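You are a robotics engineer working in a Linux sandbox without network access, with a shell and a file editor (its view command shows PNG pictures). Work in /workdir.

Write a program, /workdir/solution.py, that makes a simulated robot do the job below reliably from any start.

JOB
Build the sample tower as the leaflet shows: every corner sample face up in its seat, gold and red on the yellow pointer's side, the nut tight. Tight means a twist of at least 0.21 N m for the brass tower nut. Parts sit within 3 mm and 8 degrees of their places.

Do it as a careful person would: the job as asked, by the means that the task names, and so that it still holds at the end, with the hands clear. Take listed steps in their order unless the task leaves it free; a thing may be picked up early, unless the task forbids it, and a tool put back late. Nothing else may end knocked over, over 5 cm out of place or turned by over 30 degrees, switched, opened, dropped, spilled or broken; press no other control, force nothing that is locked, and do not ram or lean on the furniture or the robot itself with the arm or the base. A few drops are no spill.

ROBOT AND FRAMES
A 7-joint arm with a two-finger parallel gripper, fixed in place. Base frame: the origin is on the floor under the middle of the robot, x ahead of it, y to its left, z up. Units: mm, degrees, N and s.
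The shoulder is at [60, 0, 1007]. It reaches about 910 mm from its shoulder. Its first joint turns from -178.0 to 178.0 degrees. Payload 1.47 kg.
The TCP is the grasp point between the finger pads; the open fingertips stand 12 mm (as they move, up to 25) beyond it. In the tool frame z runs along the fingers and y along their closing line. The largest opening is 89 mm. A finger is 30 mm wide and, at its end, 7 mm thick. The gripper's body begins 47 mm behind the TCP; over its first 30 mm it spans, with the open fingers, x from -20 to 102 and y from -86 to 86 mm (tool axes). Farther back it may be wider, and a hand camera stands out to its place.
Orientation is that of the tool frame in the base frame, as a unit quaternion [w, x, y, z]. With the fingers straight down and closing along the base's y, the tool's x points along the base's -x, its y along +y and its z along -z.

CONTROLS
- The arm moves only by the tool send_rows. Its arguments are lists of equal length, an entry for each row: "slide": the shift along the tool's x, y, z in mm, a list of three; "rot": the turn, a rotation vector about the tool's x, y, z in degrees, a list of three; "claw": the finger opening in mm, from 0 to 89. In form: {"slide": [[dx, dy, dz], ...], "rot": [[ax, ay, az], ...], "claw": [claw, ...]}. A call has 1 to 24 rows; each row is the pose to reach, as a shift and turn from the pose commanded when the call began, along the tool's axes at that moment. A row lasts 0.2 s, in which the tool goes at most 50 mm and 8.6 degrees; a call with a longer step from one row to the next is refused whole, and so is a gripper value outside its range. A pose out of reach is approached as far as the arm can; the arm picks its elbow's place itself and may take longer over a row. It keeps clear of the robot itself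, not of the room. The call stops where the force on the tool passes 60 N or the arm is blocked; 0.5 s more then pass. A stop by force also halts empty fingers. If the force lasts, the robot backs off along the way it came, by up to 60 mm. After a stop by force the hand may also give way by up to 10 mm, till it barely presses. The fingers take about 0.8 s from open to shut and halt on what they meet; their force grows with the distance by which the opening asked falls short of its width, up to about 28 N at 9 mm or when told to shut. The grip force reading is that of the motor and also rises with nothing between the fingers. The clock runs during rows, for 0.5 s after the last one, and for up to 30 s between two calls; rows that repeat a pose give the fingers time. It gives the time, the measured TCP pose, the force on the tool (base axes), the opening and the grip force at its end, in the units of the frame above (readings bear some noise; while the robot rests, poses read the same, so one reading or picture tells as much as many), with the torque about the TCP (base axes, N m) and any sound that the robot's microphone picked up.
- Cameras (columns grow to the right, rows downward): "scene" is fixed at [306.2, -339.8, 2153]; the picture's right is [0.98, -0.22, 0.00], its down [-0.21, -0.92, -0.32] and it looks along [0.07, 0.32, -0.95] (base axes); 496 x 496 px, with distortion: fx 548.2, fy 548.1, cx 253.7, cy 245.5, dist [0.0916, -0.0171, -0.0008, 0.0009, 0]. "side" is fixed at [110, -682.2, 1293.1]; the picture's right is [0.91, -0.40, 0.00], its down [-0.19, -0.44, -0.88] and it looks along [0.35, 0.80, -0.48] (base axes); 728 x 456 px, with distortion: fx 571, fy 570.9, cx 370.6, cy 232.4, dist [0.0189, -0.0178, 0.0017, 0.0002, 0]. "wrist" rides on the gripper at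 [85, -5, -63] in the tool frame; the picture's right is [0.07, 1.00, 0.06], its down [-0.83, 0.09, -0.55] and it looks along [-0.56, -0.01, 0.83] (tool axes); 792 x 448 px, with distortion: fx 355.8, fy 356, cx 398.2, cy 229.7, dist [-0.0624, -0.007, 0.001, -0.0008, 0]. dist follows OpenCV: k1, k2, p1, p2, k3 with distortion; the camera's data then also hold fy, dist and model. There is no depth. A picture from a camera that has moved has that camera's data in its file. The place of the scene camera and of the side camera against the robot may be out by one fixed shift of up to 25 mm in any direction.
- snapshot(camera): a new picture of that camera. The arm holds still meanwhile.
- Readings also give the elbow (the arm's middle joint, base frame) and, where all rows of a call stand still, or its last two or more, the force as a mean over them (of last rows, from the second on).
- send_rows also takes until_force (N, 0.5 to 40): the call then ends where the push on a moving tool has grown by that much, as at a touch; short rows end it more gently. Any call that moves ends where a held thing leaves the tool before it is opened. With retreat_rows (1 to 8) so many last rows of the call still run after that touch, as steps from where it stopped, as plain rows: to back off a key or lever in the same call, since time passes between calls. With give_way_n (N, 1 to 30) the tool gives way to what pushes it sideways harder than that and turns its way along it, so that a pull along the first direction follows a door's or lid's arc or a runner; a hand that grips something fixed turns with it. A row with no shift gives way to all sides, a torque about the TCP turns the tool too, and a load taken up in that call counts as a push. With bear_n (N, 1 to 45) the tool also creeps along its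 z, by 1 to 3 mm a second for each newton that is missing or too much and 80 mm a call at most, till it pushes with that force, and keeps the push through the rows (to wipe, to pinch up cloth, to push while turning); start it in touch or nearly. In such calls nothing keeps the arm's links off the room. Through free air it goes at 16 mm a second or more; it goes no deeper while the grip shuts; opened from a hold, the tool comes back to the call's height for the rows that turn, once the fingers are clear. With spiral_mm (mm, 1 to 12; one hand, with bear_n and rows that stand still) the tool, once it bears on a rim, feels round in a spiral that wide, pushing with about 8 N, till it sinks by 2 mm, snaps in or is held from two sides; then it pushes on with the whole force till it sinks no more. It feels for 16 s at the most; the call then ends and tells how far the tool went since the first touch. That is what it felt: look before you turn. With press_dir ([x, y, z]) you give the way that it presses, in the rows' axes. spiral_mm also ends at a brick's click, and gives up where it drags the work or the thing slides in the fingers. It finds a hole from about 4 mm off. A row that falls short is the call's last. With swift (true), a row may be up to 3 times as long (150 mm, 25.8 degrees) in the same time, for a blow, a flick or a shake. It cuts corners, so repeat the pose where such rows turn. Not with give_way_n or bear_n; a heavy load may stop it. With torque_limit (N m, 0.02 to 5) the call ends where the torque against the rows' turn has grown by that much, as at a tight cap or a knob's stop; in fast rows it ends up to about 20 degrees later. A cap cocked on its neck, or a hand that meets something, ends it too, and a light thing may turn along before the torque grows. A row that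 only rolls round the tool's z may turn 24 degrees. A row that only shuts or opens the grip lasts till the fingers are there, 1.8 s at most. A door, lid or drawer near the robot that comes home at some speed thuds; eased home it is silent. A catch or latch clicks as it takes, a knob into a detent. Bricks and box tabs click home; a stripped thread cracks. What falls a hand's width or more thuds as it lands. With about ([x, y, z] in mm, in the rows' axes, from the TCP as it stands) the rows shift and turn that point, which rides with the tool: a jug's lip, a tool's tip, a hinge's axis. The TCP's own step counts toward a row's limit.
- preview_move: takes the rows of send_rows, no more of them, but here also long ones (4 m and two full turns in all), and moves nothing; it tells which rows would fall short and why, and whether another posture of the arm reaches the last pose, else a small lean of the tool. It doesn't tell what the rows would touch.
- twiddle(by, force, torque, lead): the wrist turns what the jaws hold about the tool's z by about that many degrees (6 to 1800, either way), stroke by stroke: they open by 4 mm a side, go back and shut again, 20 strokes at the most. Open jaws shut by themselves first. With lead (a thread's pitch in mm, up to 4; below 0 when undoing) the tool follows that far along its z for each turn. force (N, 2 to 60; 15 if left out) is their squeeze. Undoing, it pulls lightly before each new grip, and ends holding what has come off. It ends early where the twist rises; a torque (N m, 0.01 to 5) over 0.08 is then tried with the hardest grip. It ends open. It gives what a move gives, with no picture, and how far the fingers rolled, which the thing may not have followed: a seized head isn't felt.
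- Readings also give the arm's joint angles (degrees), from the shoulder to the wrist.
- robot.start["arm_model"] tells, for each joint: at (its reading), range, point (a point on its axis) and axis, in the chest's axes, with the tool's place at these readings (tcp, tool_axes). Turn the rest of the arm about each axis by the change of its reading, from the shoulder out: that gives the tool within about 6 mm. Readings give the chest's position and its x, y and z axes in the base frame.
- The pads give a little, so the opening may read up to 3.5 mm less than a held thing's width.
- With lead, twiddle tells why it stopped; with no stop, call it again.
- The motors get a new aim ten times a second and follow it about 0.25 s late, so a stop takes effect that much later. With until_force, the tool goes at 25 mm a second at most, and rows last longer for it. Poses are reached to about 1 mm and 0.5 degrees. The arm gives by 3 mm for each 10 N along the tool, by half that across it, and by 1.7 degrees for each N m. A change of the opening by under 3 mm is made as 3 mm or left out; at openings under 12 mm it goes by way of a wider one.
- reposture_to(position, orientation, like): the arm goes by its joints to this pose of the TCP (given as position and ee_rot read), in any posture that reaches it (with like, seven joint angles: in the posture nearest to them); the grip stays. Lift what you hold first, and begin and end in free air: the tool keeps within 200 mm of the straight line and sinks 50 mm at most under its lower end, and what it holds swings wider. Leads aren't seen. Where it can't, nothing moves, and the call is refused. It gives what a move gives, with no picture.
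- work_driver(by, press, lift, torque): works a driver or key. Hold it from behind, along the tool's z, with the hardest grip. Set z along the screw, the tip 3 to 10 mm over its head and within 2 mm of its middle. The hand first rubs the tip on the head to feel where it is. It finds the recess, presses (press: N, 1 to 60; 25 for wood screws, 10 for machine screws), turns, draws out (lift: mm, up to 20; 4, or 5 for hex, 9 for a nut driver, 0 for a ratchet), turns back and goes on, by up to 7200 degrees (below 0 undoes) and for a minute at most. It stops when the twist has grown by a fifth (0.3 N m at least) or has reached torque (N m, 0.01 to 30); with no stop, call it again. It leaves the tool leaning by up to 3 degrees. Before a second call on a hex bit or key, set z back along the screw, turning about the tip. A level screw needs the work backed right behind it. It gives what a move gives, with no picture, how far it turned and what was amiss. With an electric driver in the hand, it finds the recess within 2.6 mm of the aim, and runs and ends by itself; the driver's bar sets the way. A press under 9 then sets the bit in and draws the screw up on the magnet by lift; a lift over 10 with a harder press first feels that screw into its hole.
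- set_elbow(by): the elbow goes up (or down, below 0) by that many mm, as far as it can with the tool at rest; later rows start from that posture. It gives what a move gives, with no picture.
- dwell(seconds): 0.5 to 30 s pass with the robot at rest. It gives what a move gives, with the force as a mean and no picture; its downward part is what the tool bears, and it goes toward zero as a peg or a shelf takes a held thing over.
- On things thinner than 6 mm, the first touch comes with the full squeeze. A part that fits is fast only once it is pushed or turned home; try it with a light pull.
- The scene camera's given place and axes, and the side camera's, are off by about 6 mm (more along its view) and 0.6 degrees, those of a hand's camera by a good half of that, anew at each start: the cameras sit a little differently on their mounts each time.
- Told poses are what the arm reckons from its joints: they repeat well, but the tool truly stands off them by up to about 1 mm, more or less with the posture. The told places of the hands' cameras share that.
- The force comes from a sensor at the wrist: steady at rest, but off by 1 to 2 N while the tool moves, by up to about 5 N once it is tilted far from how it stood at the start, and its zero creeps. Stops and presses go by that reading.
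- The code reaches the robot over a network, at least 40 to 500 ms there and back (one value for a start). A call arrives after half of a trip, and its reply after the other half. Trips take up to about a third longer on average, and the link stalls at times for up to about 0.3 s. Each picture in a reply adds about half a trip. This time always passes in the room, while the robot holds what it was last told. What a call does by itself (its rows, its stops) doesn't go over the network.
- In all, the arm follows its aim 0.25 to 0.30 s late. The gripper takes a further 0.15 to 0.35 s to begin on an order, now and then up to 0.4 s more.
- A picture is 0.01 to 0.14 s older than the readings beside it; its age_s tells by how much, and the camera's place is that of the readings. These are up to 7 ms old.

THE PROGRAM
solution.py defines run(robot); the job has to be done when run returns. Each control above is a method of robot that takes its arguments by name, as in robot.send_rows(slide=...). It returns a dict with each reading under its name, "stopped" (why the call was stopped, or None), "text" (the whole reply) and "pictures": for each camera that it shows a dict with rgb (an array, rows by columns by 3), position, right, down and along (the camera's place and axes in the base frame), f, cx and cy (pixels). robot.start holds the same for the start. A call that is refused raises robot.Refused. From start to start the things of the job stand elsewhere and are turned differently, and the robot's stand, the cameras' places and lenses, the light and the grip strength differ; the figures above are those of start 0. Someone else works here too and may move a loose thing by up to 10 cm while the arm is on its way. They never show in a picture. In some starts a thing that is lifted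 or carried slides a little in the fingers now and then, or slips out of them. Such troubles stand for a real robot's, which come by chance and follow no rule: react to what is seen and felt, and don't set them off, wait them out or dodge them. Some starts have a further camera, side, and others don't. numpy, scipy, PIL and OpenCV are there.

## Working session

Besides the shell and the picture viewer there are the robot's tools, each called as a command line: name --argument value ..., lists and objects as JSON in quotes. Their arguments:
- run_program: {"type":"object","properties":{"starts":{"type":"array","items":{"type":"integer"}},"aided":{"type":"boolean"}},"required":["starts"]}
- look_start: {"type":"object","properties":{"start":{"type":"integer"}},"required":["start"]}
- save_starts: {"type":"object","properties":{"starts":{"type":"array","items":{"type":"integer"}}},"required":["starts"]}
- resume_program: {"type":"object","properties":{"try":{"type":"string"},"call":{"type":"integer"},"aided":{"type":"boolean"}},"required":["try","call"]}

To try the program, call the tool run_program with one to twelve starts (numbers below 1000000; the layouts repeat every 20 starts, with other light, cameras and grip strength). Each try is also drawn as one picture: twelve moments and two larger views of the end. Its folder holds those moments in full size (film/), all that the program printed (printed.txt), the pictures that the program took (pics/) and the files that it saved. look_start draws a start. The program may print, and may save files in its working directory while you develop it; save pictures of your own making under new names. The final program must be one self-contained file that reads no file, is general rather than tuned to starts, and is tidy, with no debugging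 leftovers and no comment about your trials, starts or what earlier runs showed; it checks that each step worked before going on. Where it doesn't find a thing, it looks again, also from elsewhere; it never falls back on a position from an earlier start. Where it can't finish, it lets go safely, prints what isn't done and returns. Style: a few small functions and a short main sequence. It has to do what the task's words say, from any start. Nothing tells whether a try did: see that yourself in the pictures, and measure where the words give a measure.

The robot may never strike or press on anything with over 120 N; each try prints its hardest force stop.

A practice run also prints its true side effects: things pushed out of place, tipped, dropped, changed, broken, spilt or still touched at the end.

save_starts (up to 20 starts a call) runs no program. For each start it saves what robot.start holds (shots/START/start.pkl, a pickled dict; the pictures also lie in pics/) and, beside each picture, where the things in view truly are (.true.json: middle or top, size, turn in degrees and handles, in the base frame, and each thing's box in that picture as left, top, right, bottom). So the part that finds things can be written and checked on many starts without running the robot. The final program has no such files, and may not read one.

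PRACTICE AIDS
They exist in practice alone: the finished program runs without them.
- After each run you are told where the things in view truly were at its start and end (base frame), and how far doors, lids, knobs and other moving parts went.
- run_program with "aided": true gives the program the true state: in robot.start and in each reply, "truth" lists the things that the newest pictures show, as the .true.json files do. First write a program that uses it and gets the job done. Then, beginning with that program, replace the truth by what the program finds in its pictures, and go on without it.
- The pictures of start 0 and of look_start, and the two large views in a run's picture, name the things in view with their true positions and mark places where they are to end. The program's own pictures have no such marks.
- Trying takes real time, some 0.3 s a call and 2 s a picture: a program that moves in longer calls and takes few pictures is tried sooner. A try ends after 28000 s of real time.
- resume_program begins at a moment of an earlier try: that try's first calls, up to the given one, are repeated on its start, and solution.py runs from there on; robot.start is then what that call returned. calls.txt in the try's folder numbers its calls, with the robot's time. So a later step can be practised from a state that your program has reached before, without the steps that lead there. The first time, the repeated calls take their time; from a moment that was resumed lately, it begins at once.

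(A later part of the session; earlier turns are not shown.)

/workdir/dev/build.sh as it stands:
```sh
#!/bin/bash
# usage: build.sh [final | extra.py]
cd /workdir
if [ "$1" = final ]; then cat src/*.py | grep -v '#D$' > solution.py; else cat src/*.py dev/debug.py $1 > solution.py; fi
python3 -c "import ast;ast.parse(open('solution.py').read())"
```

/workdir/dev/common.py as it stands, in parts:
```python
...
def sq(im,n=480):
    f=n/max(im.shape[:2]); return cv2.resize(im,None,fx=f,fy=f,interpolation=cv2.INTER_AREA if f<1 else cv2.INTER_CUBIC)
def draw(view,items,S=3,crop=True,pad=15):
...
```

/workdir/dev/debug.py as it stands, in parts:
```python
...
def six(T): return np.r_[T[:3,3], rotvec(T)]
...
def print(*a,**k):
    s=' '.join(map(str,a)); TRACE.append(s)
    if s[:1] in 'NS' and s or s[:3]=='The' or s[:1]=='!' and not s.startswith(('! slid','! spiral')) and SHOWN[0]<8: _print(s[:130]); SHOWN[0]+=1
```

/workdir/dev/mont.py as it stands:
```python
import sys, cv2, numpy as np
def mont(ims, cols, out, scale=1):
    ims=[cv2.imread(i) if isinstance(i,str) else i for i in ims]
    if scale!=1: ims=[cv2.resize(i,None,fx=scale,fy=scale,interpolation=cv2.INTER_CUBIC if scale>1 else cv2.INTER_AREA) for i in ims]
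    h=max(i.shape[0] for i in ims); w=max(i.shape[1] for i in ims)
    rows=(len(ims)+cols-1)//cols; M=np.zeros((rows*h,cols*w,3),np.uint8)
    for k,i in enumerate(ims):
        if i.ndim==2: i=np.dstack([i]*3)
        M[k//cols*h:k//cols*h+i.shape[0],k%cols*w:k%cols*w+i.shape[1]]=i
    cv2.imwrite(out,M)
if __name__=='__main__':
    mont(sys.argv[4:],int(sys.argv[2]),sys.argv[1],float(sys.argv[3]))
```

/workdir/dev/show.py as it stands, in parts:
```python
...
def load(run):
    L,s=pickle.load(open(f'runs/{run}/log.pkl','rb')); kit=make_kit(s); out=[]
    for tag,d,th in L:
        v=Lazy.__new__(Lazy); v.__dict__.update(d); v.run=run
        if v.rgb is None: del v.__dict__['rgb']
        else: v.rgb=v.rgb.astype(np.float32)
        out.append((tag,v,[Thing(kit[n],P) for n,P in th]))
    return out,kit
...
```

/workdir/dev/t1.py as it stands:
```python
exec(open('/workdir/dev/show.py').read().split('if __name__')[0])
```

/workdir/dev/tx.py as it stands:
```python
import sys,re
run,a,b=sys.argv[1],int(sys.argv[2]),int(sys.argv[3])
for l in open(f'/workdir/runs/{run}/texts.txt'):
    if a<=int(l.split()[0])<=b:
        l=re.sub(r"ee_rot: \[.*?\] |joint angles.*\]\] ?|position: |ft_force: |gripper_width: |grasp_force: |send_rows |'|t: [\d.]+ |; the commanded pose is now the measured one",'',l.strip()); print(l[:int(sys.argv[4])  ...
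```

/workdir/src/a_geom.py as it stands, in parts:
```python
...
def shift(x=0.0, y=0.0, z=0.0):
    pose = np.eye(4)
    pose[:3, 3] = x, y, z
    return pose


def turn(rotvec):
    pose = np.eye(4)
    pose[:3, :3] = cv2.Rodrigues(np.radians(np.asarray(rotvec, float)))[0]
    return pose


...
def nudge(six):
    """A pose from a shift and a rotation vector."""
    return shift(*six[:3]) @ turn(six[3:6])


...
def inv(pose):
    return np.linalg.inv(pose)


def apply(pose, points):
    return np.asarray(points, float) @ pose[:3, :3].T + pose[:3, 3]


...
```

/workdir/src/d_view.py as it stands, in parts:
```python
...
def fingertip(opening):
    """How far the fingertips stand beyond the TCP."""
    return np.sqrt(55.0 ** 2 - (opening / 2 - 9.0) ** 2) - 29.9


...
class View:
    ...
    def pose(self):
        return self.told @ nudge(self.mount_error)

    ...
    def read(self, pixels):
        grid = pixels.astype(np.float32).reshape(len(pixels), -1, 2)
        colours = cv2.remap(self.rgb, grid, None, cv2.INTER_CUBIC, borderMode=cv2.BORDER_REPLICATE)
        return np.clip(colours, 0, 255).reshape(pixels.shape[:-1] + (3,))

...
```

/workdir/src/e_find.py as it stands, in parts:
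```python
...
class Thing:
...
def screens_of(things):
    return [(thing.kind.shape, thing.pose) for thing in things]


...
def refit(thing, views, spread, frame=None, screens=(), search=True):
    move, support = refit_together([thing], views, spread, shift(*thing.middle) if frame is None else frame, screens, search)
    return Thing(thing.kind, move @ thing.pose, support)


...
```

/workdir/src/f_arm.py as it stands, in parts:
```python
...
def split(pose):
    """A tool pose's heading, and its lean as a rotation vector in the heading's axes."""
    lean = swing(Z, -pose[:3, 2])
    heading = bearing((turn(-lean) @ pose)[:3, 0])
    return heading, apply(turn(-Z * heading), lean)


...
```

View /workdir/v/a.png

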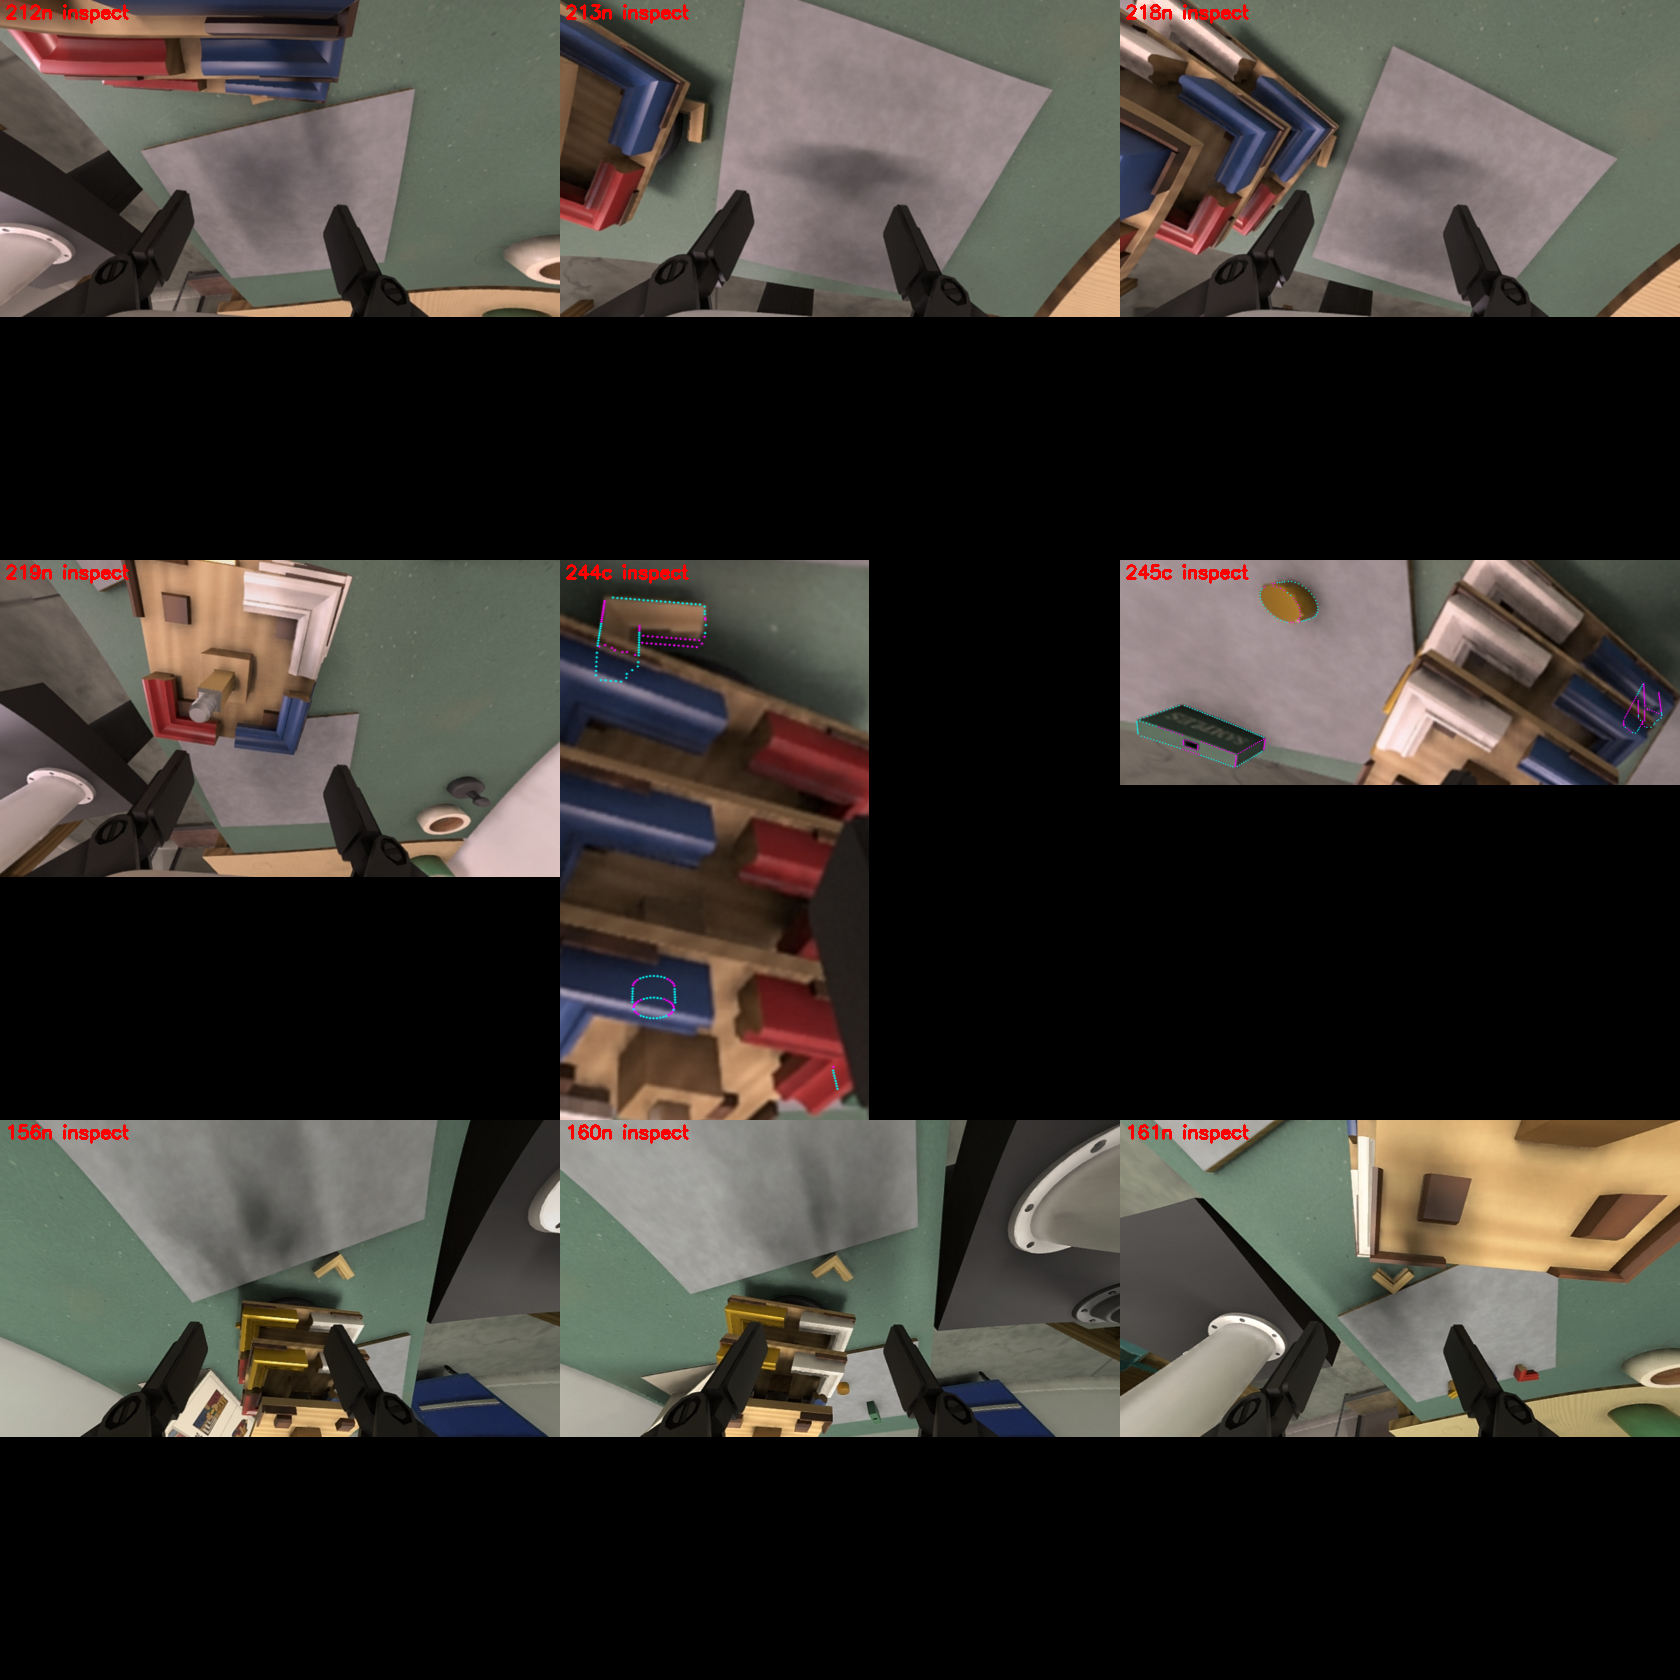

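```bash
cd /workdir && awk -F@ '$2>=366 && $2<=560' runs/022_start2/trace.txt | grep -vE "route|^Trouble|tier on foot" | cut -c1-135
```

```text
! 930.60 medium red sample : the arm did not get where it should (stopped in row 20: the held thing [533. 153. 945.] 2.80 @366
  tower [-0.4 -0.  -0.7  0.   0.  -0.1] 0.74 0.77 #132 @374
  CHECK [-0.2  2.8 -5.  -0.4  1.3  0.6] 0.50 0.68 #133 @374
 @374
 inspect [529.  135.  757.6] 10 / 10 #135 @381
 inspect [518.9 131.2 763.1] 10 / 10 #137 @388
! not there medium red sample [518.9 131.2 763.1] @388
! overview for medium red sample @388
 inspect [516.6 132.5 757.2] 10 / 10 #139 @415
medium red sample at [517.  134.5 750.8] tilt 0.00 0.78 @415
  plan 5.36 19.89 inf @415
  pre [ 2.1  1.   0.4  0.   0.  -0.8] 0.83 room 5.74 #140 @419
  down None [ 0.4 -0.5 -0.7  0.3  0.  -0.1] [-29.  22.  44. 131. -26.  36. 118.] @420
! 1090.60 medium red sample : the arm did not get where it should (None) [ 491.  260. 1016.] 20.40 @423
  lower True [ 0.7 -0.6 33.1  0.1 -0.1 -0.2] [ 0.5 -0.5 -0.2] @427
  tower [-0.1  0.1 -0.4  0.   0.   0. ] 0.71 0.75 #142 @438
  CHECK [-1.  -0.7 -4.3 -0.3  1.5  1. ] 0.59 0.68 #143 @438
 @438
 inspect [517.6 135.2 792.3] 10 / 10 #145 @444
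! not there medium red sample [517.6 135.2 792.3] @444
! overview for medium red sample @444
 inspect [518.4 110.8 763.6] 10 / 10 #147 @472
medium red sample at [518.6 110.7 750.8] tilt 0.00 0.81 @472
  plan 4.26 58.10 inf @472
  pre [ 0.3  0.3  0.  -0.   0.   0.4] 0.62 room 0.59 #148 @475
  down None [-0.2 -0.2 -0.  -0.2 -0.   0.1] [ 10.  19.   6. 127.  -4.  34. 105.] @476
! slid medium red sample [ -0.7  -0.1  -0.8   0.3 -12.7   0.1] 0.86 58.00 #149 @481
  tier [-0.  -0.2 -0.   0.  -0.3 -0.1] 0.80 #150 @481
  lower False [ 0.6  0.6  8.9  0.1 -0.3 -0.3] [ 0.6 -0.2  0.1] @482
  inhand [ 1.3  0.6 -0.  -0.5 -0.1  0.1] 0.80 58.00 #151 @483
  tier [-0.2 -0.2  0.3 -0.1 -0.5 -0.2] 0.70 #152 @483
  lower False [ 0.3  0.1 -0.1  0.1  0.   0.4] [ 0.9 -0.1  0.7] @484
  tower [ 0.2  0.3  0.1  0.   0.  -0.1] 0.72 0.81 #154 @491
  CHECK [ 0.3 -0.3 -0.3  0.1 -0.1 -0.5] 0.89 0.50 #155 @491
 inspect [617.1 -65.3 765.4] 9 / 9 #157 @496
medium gold sample at [616.9 -66.  755.8] tilt 0.00 0.74 @496
  plan 0.46 58.10 inf @496
  pre [-0.4  0.3 -0.1  0.   0.   0.1] 0.85 room 30.00 #158 @498
  down None [ 0.2 -0.5 -0.2  0.1  0.2  0.3] [   3.   30.   -8.  108.    6.   42. -112.] @499
! slid medium gold sample [-5.2  1.5 -4.4  0.2  4.2  0. ] 0.81 58.00 #159 @504
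  tier [ 0.3 -0.3 -0.   0.3  0.1 -0.2] 0.82 #160 @504
  lower False [ 0.1  0.   9.7  0.   0.  -0.2] [ 0.7 -0.5 -0.1] @505
  inhand [ 0.4  0.1 -0.2 -0.5  1.1  0.2] 0.87 58.00 #161 @506
  tier [ 0.2 -0.4  0.2  0.2 -0.1 -0.1] 0.87 #162 @506
  lower False [-0.   0.4 -1.  -0.   0.1 -0.1] [ 0.8 -0.4 -0.1] @507
  tower [-0.9 -0.5  0.7  0.   0.  -0.5] 0.72 0.68 #164 @514
  CHECK [ 4.8  0.5 -1.5  0.7 -0.2  1.7] 0.68 0.50 #165 @514
! not in place @514
 inspect [586.2 273.9 851.2] 9 / 9 #167 @520
 inspect [585.4 273.6 855.2] 9 / 9 #169 @526
medium gold sample at [585.  273.3 843.6] tilt 0.00 0.71 @526
  plan 0.43 58.10 inf @526
  pre [-1.7  0.5 -0.3  0.   0.   0.9] 0.65 room 8.22 #170 @529
  down None [-0.5  0.3  0.1 -0.   0.2 -0.1] [ 34.  30.  -6.  92.   4.  58. -64.] @530
! slid medium gold sample [ 2.2 -0.5  2.1 -2.7 -0.5 -0.7] 0.72 58.90 #171 @535
  tier [-0.2  0.5  0.1  0.3  0.1  0.1] 0.81 #172 @535
  lower False [-0.6 -0.1  8.7 -0.2  0.1 -0.3] [ 0.1 -0.4  0.1] @536
  inhand [ 0.2 -0.2  0.5 -0.4  0.   0.1] 0.85 58.90 #173 @537
  tier [-0.3  0.3  0.1  0.3  0.   0.1] 0.83 #174 @537
  lower False [ 0.9  0.5  0.4  0.  -0.   0.2] [-0.5 -1.1  0.9] @538
  tower [-0.   0.6  0.3  0.   0.  -0.2] 0.70 0.72 #176 @545
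  CHECK [-1.3 -1.  -2.4 -0.7  0.6  0.1] 0.74 0.50 #177 @545
! not in place @545
 inspect [579.5 272.3 850.2] 9 / 9 #179 @552
 inspect [579.9 272.7 852.4] 9 / 9 #181 @559
medium gold sample at [580.1 272.6 843.7] tilt 0.00 0.75 @559
  plan 0.75 58.10 inf @559
```

```bash
cd /workdir && python3 dev/tx.py 022_start2 420 430 260; awk -F@ '$2>=560 && $2<=700' runs/022_start2/trace.txt | grep -E "^!|CHECK|lower|inhand| at " | cut -c1-125;  python3 dev/show.py 022_start2 161c 165c 177c 136n 137n 144n
```

```text
420 {claw: 1, until_force: 5} | [498.6, 120.7, 782.0] [0.4, -0.5, 0.0] torque: [0.06, 0.05, 0.0] 28.1 0.0 stops so far: 1
421 {claw: 3} | [497.8, 121.5, 780.9] [0.5, -0.4, 0.3] mean force: [0.53, -0.52, 0.21] torque: [0.07, 0.06, 0.0] 20.0 28.1 stops so far: 1
422 {claw: 3} | [496.4, 121.5, 815.3] [0.6, 1.3, -9.4] torque: [-0.16, 0.13, 0.05] 20.0 27.9 stops so far: 1
423 {claw: 9} | [490.8, 260.5, 1016.3] [-0.9, -1.4, 2.4] torque: [-0.05, 0.02, -0.09] 20.4 27.5 stops so far: 1
424 dwell {seconds: 1.0} | [490.9, 260.6, 1016.3] [-0.6, -1.1, 2.8] mean force: [-0.72, -1.21, 2.54] torque: [-0.02, -0.01, -0.06] 20.4 28.1 stops so far: 1
425 {claw: 10} | [498.5, 122.5, 913.9] [0.4, -0.4, -0.1] torque: [0.04, 0.04, -0.01] 20.4 28.1 stops so far: 1
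426 {claw: 3, until_force: 10} | [499.3, 124.2, 815.4] [-0.5, -2.9, 6.8] torque: [0.0, 0.14, 0.01] 20.0 28.6 stops so far: 1
427 {claw: 2, until_force: 5} | [499.2, 124.5, 814.4] [0.5, -0.5, -0.2] torque: [0.06, 0.06, -0.02] 20.0 27.2 stops so far: 1 stopped in row 1: the force on the tool changed by as much as was asked; the commanded pose now lies on the rows line, as far along as
428 {claw: 4} | [498.2, 125.3, 815.1] [0.2, -0.5, 0.0] mean force: [0.5, -0.55, -0.09] torque: [0.06, 0.01, -0.02] 28.1 0.1 stops so far: 1
429 {claw: 4} | [497.5, 124.9, 854.4] [-0.1, -0.6, 0.1] torque: [0.06, -0.02, -0.01] 28.1 0.1 stops so far: 1
430 {claw: 3} | [498.1, 125.6, 855.1] [0.4, -0.6, -0.1] mean force: [0.43, -0.54, -0.19] torque: [0.09, 0.03, -0.03] 34.0 0.0 stops so far: 1
  inhand [ 0.1  0.4 -1.   0.2  1.5 -0.2] 0.71 58.00 #183 @568
  lower False [ 0.  -0.7  9.2 -0.4  0.   0.3] [ 0.2 -0.7  0. ] @569
  inhand [ 0.   0.5  0.1 -0.1  0.6 -0.2] 0.65 58.00 #185 @570
  lower False [-0.   0.5 -0.6  0.4 -0.3 -0.1] [ 0.3 -0.5  0.6] @571
  CHECK [-0.  -0.7 -0.3 -1.4 -0.2  0.4] 0.63 0.50 #189 @578
sleeve at [576.5 486.2 757.3] tilt 0.00 0.83 @584
  inhand [ 0.   0.2  0.5 -0.   0.1 -0. ] 0.76 25.60 #193 @594
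  lower False [-0.1 -1.  -0.8 -0.1  0.1  0. ] [1.5 1.1 1.6] @595
  lower False [-0.   1.2 -1.1 -0.   0.1 -0.1] [0.7 2.3 2.1] @596
  CHECK [-1.3  0.1 -0.4 -0.3  0.8  0.1] 0.86 0.50 #197 @603
small tier at [682.1 428.7 757. ] tilt 0.00 0.87 @608
  inhand [ 0.2 -0.4 -0.3  0.1 -0.1 -0.2] 0.81 26.00 #201 @617
  lower False [ 0.5 -0.   0.1  0.  -0.5  0. ] [-0.1 -2.  -1.9] @618
  lower False [-0.1  1.2 -0.8  0.1 -0.  -0. ] [ 3.6 -0.9  0. ] @619
  inhand [ 0.   0.3  0.1  0.1 -0.2  0.1] 0.82 26.00 #202 @620
  CHECK [ 0.1  0.1 -0.   0.1  0.2 -0.1] 0.81 0.50 #206 @626
small white sample at [ 690.5 -211.2  755.1] tilt 17.35 0.82 @631
! regrasp small white sample 17.35 0.00 [ 558.2 -102.2  757.6] @631
  lower True [-0.5  0.2  1.3 -0.2  0.1  0. ] [1.1 0.7 0.7] @640
small white sample at [ 557.6 -100.4  757.1] tilt 0.00 0.74 @646
! slid small white sample [-2.8 -0.1 -3.2  0.2  3.   0.5] 0.70 44.00 #213 @655
  lower False [-0.1 -0.3 10.1 -0.1  0.2  0. ] [ 0.7 -0.4  0.2] @656
  inhand [ 0.1 -0.2 -0.4  0.  -2.   0. ] 0.81 44.00 #215 @657
  lower False [-0.2  0.4 -0.9  0.  -0.3 -0. ] [ 0.9 -0.5  0.4] @658
  CHECK [ 0.5  3.2  2.6  4.7 -0.8 -0.1] 0.84 0.50 #219 @665
! not in place @665
small white sample at [578.7 207.2 894.2] tilt 8.69 0.76 @673
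  inhand [-0.4 -0.4  0.5 -0.3 -0.5 -0. ] 0.72 44.00 #225 @682
  lower False [ 0.  -0.5  9.8 -0.   0.  -0.1] [ 1.  -0.3  0.3] @683
  inhand [-0.6  0.  -1.6 -0.  -0.1  0.1] 0.80 44.00 #227 @684
  lower False [-0.2  0.5 -0.5 -0.2 -0.1  0. ] [ 0.7 -0.5  0.4] @685
  CHECK [ 0.   0.3  0.3  0.5 -0.3  0.7] 0.81 0.50 #231 @692
small blue sample at [ 567.3 -211.9  756.7] tilt 3.72 0.79 @697
```

View /workdir/v/a.png

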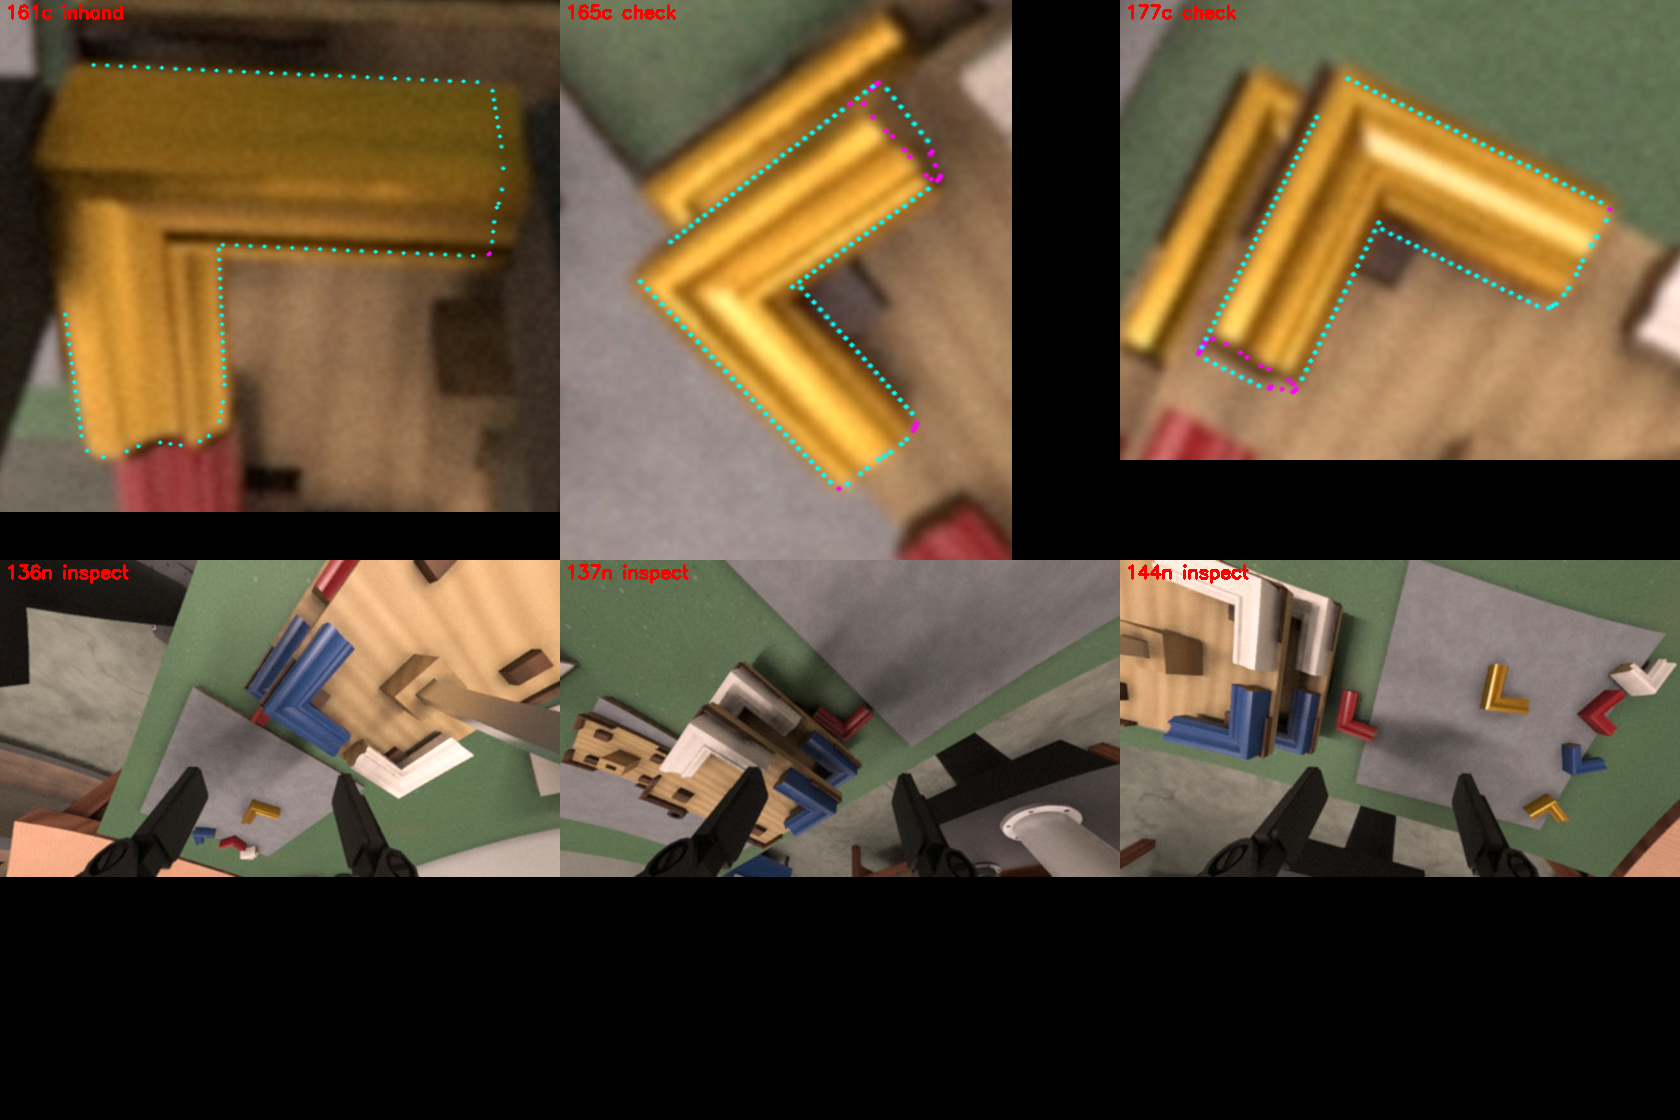

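```bash
cd /workdir && python3 - <<'EOF'
import glob,re
import numpy as np
for f in sorted(glob.glob('runs/01[6-9]*/trace.txt')+glob.glob('runs/02[0-2]*/trace.txt')):
    L=open(f).read().split('\n')
    for i,l in enumerate(L):
        if l.startswith('! slid') and 'sample' in l:
            c=next((m for m in L[i:] if 'CHECK' in m),'')
            pre=next((m for m in L[i::-1] if ' at [' in m),'')
            print(f.split('/')[1],l[7:].replace(' sample',''),'|',re.sub(r'.*tilt','tilt',pre)[:10],'|',c[8:50])
EOF
```

```text
016_start1 large blue [-3.7  0.6  2.1 -0.2 -0.7 -0. ] 0.85 71.70 #49 | tilt 0.00  | [ 0.4  0.2 -0.4  0.9 -0.5  0.1] 0.84 #55
016_start1 medium white [-0.4 -0.3 -1.5 -0.2 -3.5  0.4] 0.70 57.50 #101 | tilt 0.00  | [ 0.   0.4  0.7  0.9  0.2 -0.9] 0.89 #107
016_start1 medium gold [ 0.9  0.1  2.9 -0.1 -0.1  0. ] 0.75 57.50 #131 | tilt 0.00  | [ 0.   0.9 -0.4  0.5 -0.   0.7] 0.73 #137
017_start14 large gold [-0.1  0.6  0.3 -0.5  3.9  1.1] 0.76 68.50 #76 @208 | tilt 0.00  | [ 0.1  1.3 -1.7  1.2  2.   0.9] 0.81 #82 @
017_start15 medium blue [-0.7  1.   0.8 -0.1  5.2  0.4] 0.94 55.70 #111 @294 | tilt 0.00  | [-0.5 -0.4  0.1  0.   0.4  0.7] 0.87 #117 
017_start17 small gold [ 1.9 -0.5  2.9 -0.7 -1.  -0.2] 0.91 43.30 #195 @539 | tilt 0.00  | [ 0.3  0.9 -1.4  0.8  0.9  0.4] 0.87 #199 
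021_start15 medium white [-0.7 -0.  -1.3 -0.  -3.   0.1] 0.87 55.70 #102 @270 | tilt 0.00  | [-0.1  0.4  0.3  1.  -0.4 -0.9] 0.96 0.50 
021_start15 small blue [-0.4 -0.3  3.4 -0.1  0.8  0.1] 0.87 42.00 #206 @573 | tilt 0.00  | [ 0.6 -0.5 -0.  -0.2 -0.9 -0.5] 0.92 0.50 
021_start4 large red [-0.7 -0.8 -0.7 -0.2  2.6 -0.4] 0.79 66.40 #59 @155 | tilt 0.00  | [ 0.2 -0.3 -0.6  0.4  0.6  0.3] 0.91 0.50 
022_start10 large gold [-0.3  0.5  0.4 -1.2  4.1  1.1] 0.88 70.80 #69 @186 | tilt 0.00  | [-1.2  0.7 -1.   1.  -0.  -0.3] 0.77 0.50 
022_start11 small blue [-0.5  0.1  3.2 -0.2 -0.   0.2] 0.86 40.80 #171 @435 | tilt 0.00  | [-0.6 -0.2 -0.2  0.7  0.6 -0.1] 0.87 0.50 
022_start18 large white [-0.4  1.1 -1.   0.2  4.9 -0.5] 0.92 68.80 #39 @108 | tilt 0.00  | [ 0.3  0.   0.1  0.3 -0.4  0.7] 0.85 0.50 
022_start18 medium gold [ 1.  -0.3  2.6  0.   0.8  0.1] 0.89 55.60 #126 @323 | tilt 0.00  | [-0.4  1.5 -0.6 -0.9 -0.7 -0.1] 0.78 0.50 
022_start2 large white [ 0.9  1.1 -1.3 -0.   3.5 -0.1] 0.76 72.00 #46 @145 | tilt 0.00  | [ 0.3  0.4  0.2 -0.7 -0.5 -0.3] 0.86 0.50 
022_start2 large blue [-0.1  0.2  1.   0.7 -4.1  0.4] 0.89 72.00 #56 @169 | tilt 0.00  | [-0.7 -0.5 -0.9 -0.   0.1  1.1] 0.91 0.50 
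022_start2 medium red [ -0.7  -0.1  -0.8   0.3 -12.7   0.1] 0.86 58.00 #149 @481 | tilt 0.00  | [ 0.3 -0.3 -0.3  0.1 -0.1 -0.5] 0.89 0.50 
022_start2 medium gold [-5.2  1.5 -4.4  0.2  4.2  0. ] 0.81 58.00 #159 @504 | tilt 0.00  | [ 4.8  0.5 -1.5  0.7 -0.2  1.7] 0.68 0.50 
022_start2 medium gold [ 2.2 -0.5  2.1 -2.7 -0.5 -0.7] 0.72 58.90 #171 @535 | tilt 0.00  | [-1.3 -1.  -2.4 -0.7  0.6  0.1] 0.74 0.50 
022_start2 small white [-2.8 -0.1 -3.2  0.2  3.   0.5] 0.70 44.00 #213 @655 | tilt 0.00  | [ 0.5  3.2  2.6  4.7 -0.8 -0.1] 0.84 0.50 
022_start3 large blue [ 4.6  0.8  2.1 -1.3 -1.3  0.5] 0.89 67.50 #49 @134 | tilt 0.00  | [-0.1 -0.3 -0.1  0.5 -1.2  0. ] 0.85 0.50 
022_start3 large gold [-0.2 -0.4 -0.2  0.3  3.4 -1.1] 0.90 67.50 #69 @182 | tilt 0.00  | [ 0.  -0.4  0.1  1.1 -0.3  0.4] 0.68 0.50 
022_start3 large gold [ 0.7  0.7  0.5 -0.3 -2.6  0.5] 0.93 67.50 #71 @184 | tilt 0.00  | [ 0.  -0.4  0.1  1.1 -0.3  0.4] 0.68 0.50 
022_start6 large white [ 0.2  0.2 -0.5 -0.7  3.5  1.3] 0.83 69.40 #39 @107 | tilt 0.00  | [-0.3  0.2  0.6  0.9 -0.6 -0.2] 0.88 0.50 
022_start7 small gold [ 0.2 -0.1  0.8 -0.1  3.3 -0.4] 0.93 40.80 #193 @491 | tilt 0.00  | [-0.   0.2 -2.1 -2.1 -0.2 -0.8] 0.74 0.50 
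022_start8 large red [ 0.2  0.2 -0.2  0.2  3.5 -0.1] 0.82 71.30 #61 @156 | tilt 9.86  | [-0.1  0.1 -0.3  0.  -0.5 -0.6] 0.96 0.50 
022_start8 small white [-3.8 -0.8 -5.3  0.1  3.9  0.6] 0.75 43.50 #155 @403 | tilt 0.00  | [ 4.7  0.2  2.7  0.2 -5.8  0.4] 0.85 0.50 
022_start9 small white [ 0.2 -0.4  2.7 -0.2  0.8  0.1] 0.82 42.00 #173 @447 | tilt 0.00  | [-0.1  0.2  0.4  0.7 -0.2  0.4] 0.87 0.50 
```

```bash
cd /workdir && cat dev/common.py; cat > dev/t12.py <<'EOF'
exec(open('/workdir/dev/t1.py').read())
def cases(run):
    L,kit=load(run)
    for k,(tag,v,th) in enumerate(L):
        if tag=='inhand' and L[k-1][0]=='pre' and th[0].kind.form=='sample':
            line=next(l for l in open(f'runs/{run}/trace.txt') if f'#{k} ' in l or l.strip().endswith(f'#{k}'))
            d=np.array(line.split('[')[1].split(']')[0].split(),float)
            frame=shift(*apply(v.hand,Z*fingertip(v.opening)))@turn(Z*split(v.hand)[0])
            yield k,v,Thing(th[0].kind,frame@inv(nudge(d))@inv(frame)@th[0].pose),frame,d,th[0]
if __name__=='__main__':
  ims=[]
  for run,kk in(('022_start2',159),('022_start2',213),('022_start8',155)):
    for k,v,part,frame,d,got in cases(run):
        if k!=kk: continue
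        sp=np.array((0.8,0.6,3,0.7,2,0.7)); D=lambda s:six(inv(frame)@s.pose@inv(part.pose)@frame)
        a=refit(part,[v],sp,frame); b=refit(part,[v],sp,frame,search=False); c=refit(part,[v],(.8,.6,1,.7,2,.7),frame)
        print(run,k,d,'|',D(a),a.score,D(b),b.score,D(c),c.score)
        for t in(part,a,got): ims.append(sq(draw(v,screens_of([t]),crop=True),420))
  mont(ims,3,'v/a.png')
EOF
dev/build.sh; python3 dev/t12.py
```

```text
import pickle, sys, time, glob, json
sys.path.insert(0,'dev')
from mont import mont
for f in sorted(glob.glob('src/*.py')): exec(compile(open(f).read(),f,'exec'))
np.set_printoptions(precision=2,suppress=True,linewidth=170)
def sq(im,n=480):
    f=n/max(im.shape[:2]); return cv2.resize(im,None,fx=f,fy=f,interpolation=cv2.INTER_AREA if f<1 else cv2.INTER_CUBIC)
def draw(view,items,S=3,crop=True,pad=15):
    im=cv2.resize(view.rgb[:,:,::-1].astype(np.uint8),None,fx=S,fy=S,interpolation=cv2.INTER_CUBIC); A=[np.zeros((0,2))]
    for shape,T in items:
        e=Edges(view,shape,inv(view.pose)@T,3,())
        for p,w in zip(e.pixels,e.weights):
            if w>0.05: cv2.circle(im,tuple(np.round(((p+.5)*S-.5)*16).astype(int)),14,(255,255,0) if w>.5 else (255,0,255),-1,cv2.LINE_AA,4)
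        A.append(e.pixels)
    A=np.vstack(A)
    if crop and len(A):
        a=np.maximum(A.min(0)-pad,0).astype(int)*S; b=(A.max(0)+pad).astype(int)*S; im=im[a[1]:b[1],a[0]:b[0]]
    return im
def truth_of(i):
    T={}
    for f in glob.glob(f'shots/{i%20}/pics/*.true.json'):
        for t in json.load(open(f))['things']: T[(t['name'],tuple(t['centre']))]=t
    out=[]
    for t in T.values():
        n=t['name'].replace('corner ','').replace('black ','').replace('tower ','')
        P=shift(*t['centre'])@turn(Z*(t['yaw']+(180 if 'sample' in n else 270 if n=='foot' else 0)))@shift(-14.5*t['size'][2]/190 if n=='foot' else 0,0,-t['size'][2]/2)
        out.append((n,P,t['tilt']))
        if n=='foot': s=t['size'][2]/190.
    return out,s
class Fake:
    def __init__(s,i): s.start=pickle.load(open(f'shots/{i}/start.pkl','rb'))
def start_view(i):
    r=Fake(i); a=Arm(r); return View(r.start['pictures']['wrist'],a.pose,a.opening,np.zeros(6))
def log_views(path,err=None):
    log,tr=pickle.load(open(path,'rb')); err=np.zeros(6) if err is None else err
    return [(t,View(p,h,o,err)) for t,p,h,o in log]
def crops(tops,thing,n=4,size=150,r=35):
    ims=[]
    for t in sorted(tops,key=lambda t:-t.overlap(thing,t.valid.astype(np.float32))[1]**4/np.linalg.norm(t.eye-thing.middle))[:n]:
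        x,y=t.cells(thing.middle).astype(int); s=np.s_[max(y-r,0):y+r,max(x-r,0):x+r]
        if t.valid[s].size==0: continue
        b=t.stamp(thing.kind.blob,thing.pose); m=t.masks[thing.kind.colour]
        ims+=[sq((t.rgb.clip(0,255)*(0.3+0.7*t.valid[...,None]))[s][::-1,:,::-1].astype(np.uint8),size),sq((np.dstack([m,m,b])[s][::-1]*255).astype(np.uint8),size)]
    return ims+[np.zeros((size,size,3),np.uint8)]*(2*n-len(ims))Traceback (most recent call last):
  File "/workdir/dev/t12.py", line 17, in <module>
    print(run,k,d,'|',D(a),a.score,D(b),b.score,D(c),c.score)
                      ~^^^
  File "/workdir/dev/t12.py", line 15, in <lambda>
    sp=np.array((0.8,0.6,3,0.7,2,0.7)); D=lambda s:six(inv(frame)@s.pose@inv(part.pose)@frame)
                                                   ^^^
NameError: name 'six' is not defined
```

View /workdir/v/a.png

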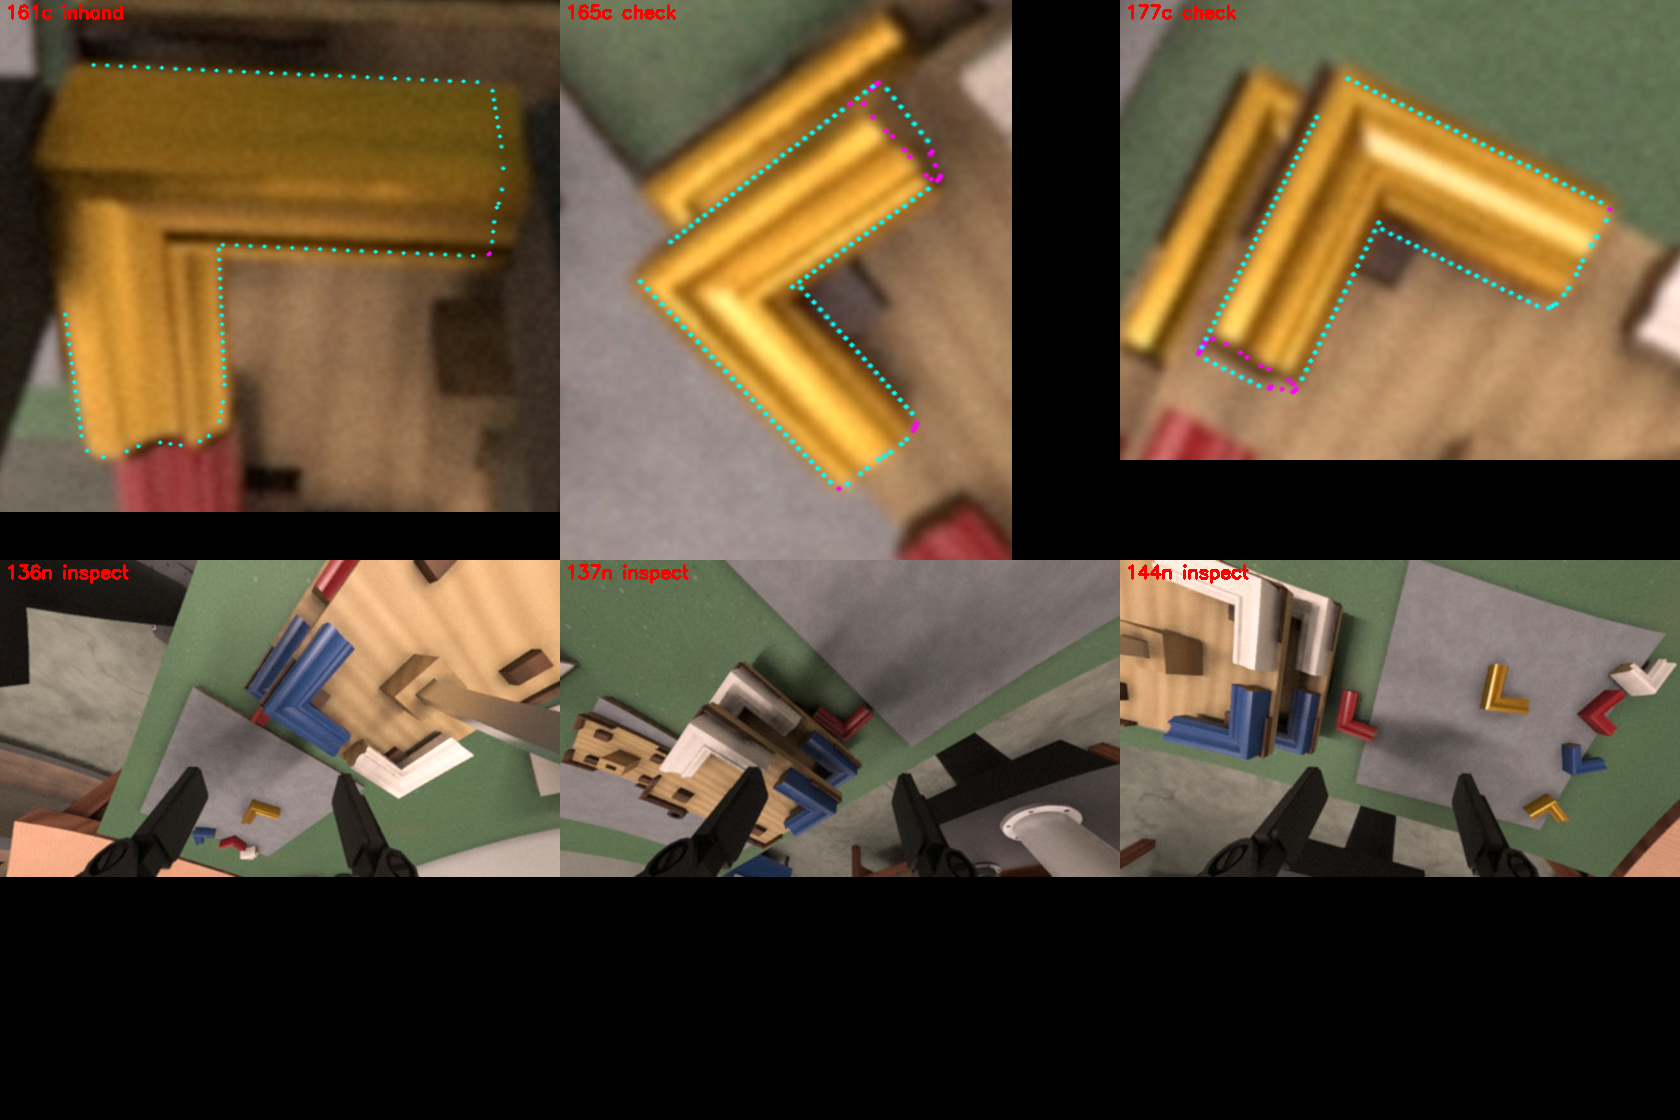

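```bash
cd /workdir && echo "def six(T): return np.r_[T[:3,3], rotvec(T)]" >> dev/common.py && python3 dev/t12.py
```

```text
022_start2 159 [-5.2  1.5 -4.4  0.2  4.2  0. ] | [-0.64  0.54 -0.29  0.87  1.25  0.33] 0.6297836039921862 [ 0.07  0.15 -0.12  0.16  2.    0.08] 0.5388966928578203 [-0.57  0.01  0.77 -0.    0.61 -0.18] 0.5834298481458529
022_start2 213 [-2.8 -0.1 -3.2  0.2  3.   0.5] | [-0.22 -0.26 -0.33  0.04  0.48  0.29] 0.616573500716752 [-0.01 -0.3   0.01  0.02  0.35  0.33] 0.581130417210105 [-0.05 -0.28 -0.08  0.05  0.39  0.33] 0.6106818849941473
022_start8 155 [-3.8 -0.8 -5.3  0.1  3.9  0.6] | [ 0.   -0.91 -0.77  0.16  0.4   0.46] 0.6385093982651324 [ 0.73 -0.96  0.23 -0.09 -0.16  0.48] 0.7769682458746556 [ 0.36 -0.91 -0.32  0.08  0.1   0.49] 0.6676213130806767
```

View /workdir/v/a.png

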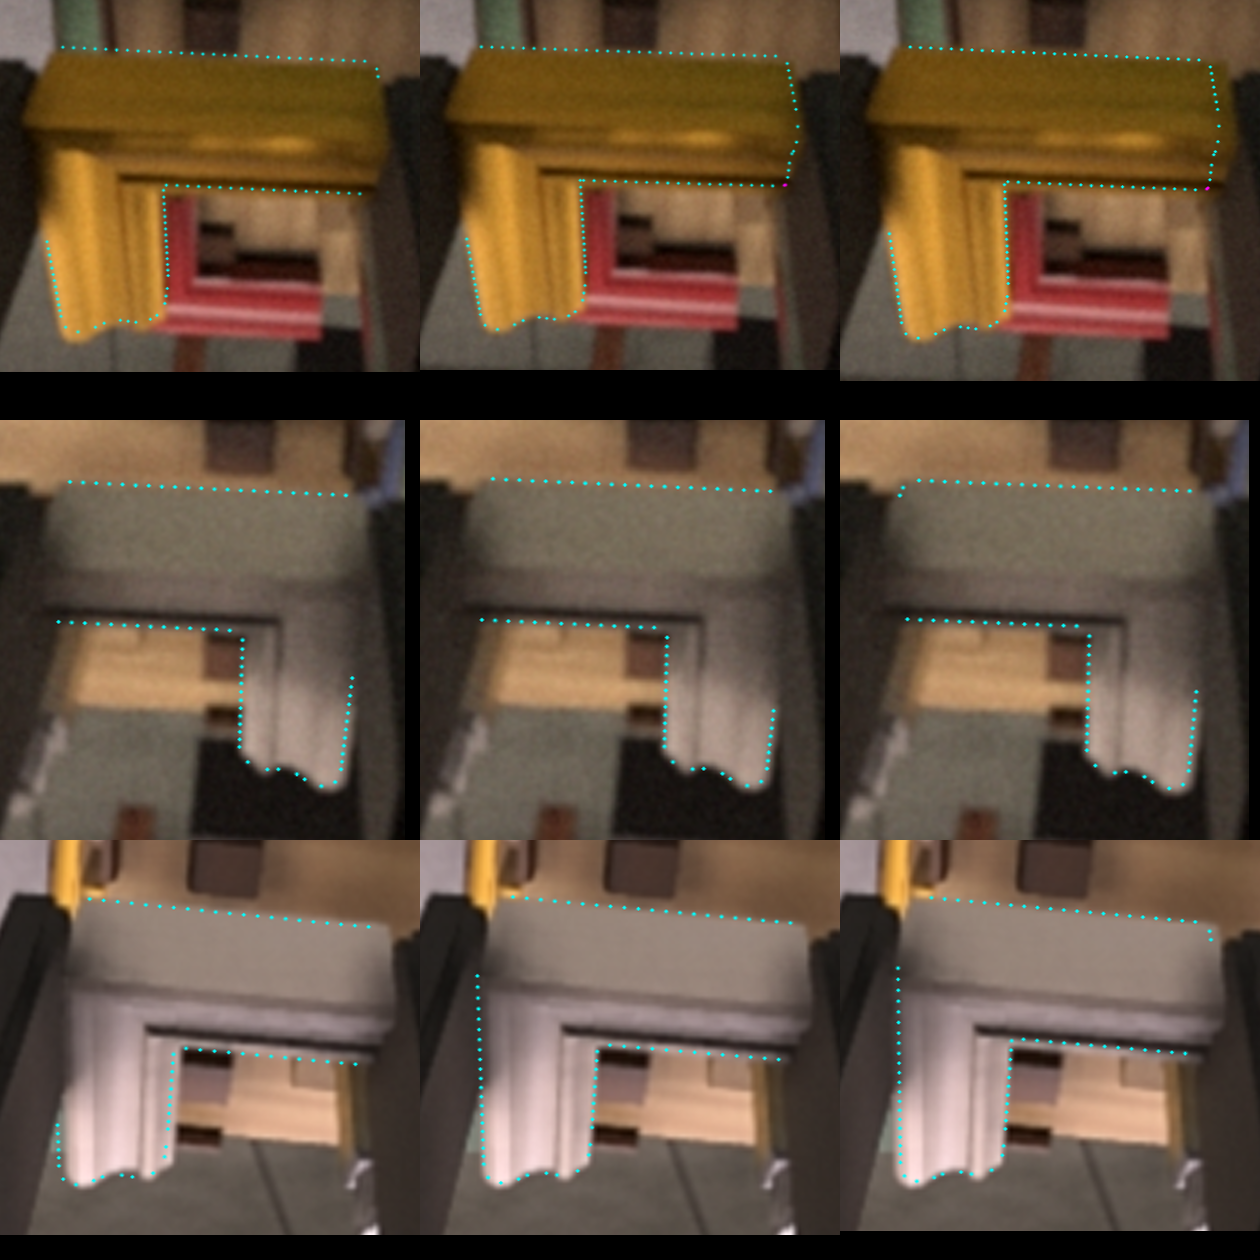

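```bash
cd /workdir && cat > dev/t13.py <<'EOF'
exec(open('/workdir/dev/t12.py').read().replace("__name__=='__main__'","0"))
R=[]
for run in sorted(p.split('/')[1] for p in glob.glob('runs/02[12]_start*')):
    for k,v,part,frame,d,got in cases(run):
        sp=np.array((0.8,0.6,3,0.7,2,0.7)); D=lambda s:six(inv(frame)@s.pose@inv(part.pose)@frame)
        a=refit(part,[v],sp,frame); x=apply(inv(v.hand),part.middle)[0]
        R.append(np.r_[x>0,v.opening>30,a.score,D(a)])
        if a.score<.65: print(run,k,part.kind.name[:10],x>0,'%.0f'%v.opening,D(a).round(1),'%.2f'%a.score,d)
R=np.array(R)
for f in(0,1):
    S=R[(R[:,0]==f)&(R[:,1]==1)]; print(f,len(S),S[:,2:].mean(0),S[:,2:].std(0))
EOF
python3 dev/t13.py
```

```text
022_start2 149 medium red True 58 [-0.5 -0.1 -1.1 -0.1 -2.1 -0.1] 0.56 [ -0.7  -0.1  -0.8   0.3 -12.7   0.1]
022_start2 159 medium gol False 58 [-0.6  0.5 -0.3  0.9  1.2  0.3] 0.63 [-5.2  1.5 -4.4  0.2  4.2  0. ]
022_start2 171 medium gol False 59 [ 0.8 -0.   0.3 -0.6  1.7 -0. ] 0.48 [ 2.2 -0.5  2.1 -2.7 -0.5 -0.7]
022_start2 213 small whit False 44 [-0.2 -0.3 -0.3  0.   0.5  0.3] 0.62 [-2.8 -0.1 -3.2  0.2  3.   0.5]
022_start8 155 small whit False 44 [ 0.  -0.9 -0.8  0.2  0.4  0.5] 0.64 [-3.8 -0.8 -5.3  0.1  3.9  0.6]
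0 89 [ 0.87 -0.01 -0.09  0.22 -0.01 -0.04  0.02] [0.1  0.48 0.39 0.7  0.24 0.87 0.25]
1 78 [ 0.85  0.13 -0.02  0.42 -0.11  0.77  0.03] [0.06 0.56 0.53 1.02 0.3  1.46 0.33]
```

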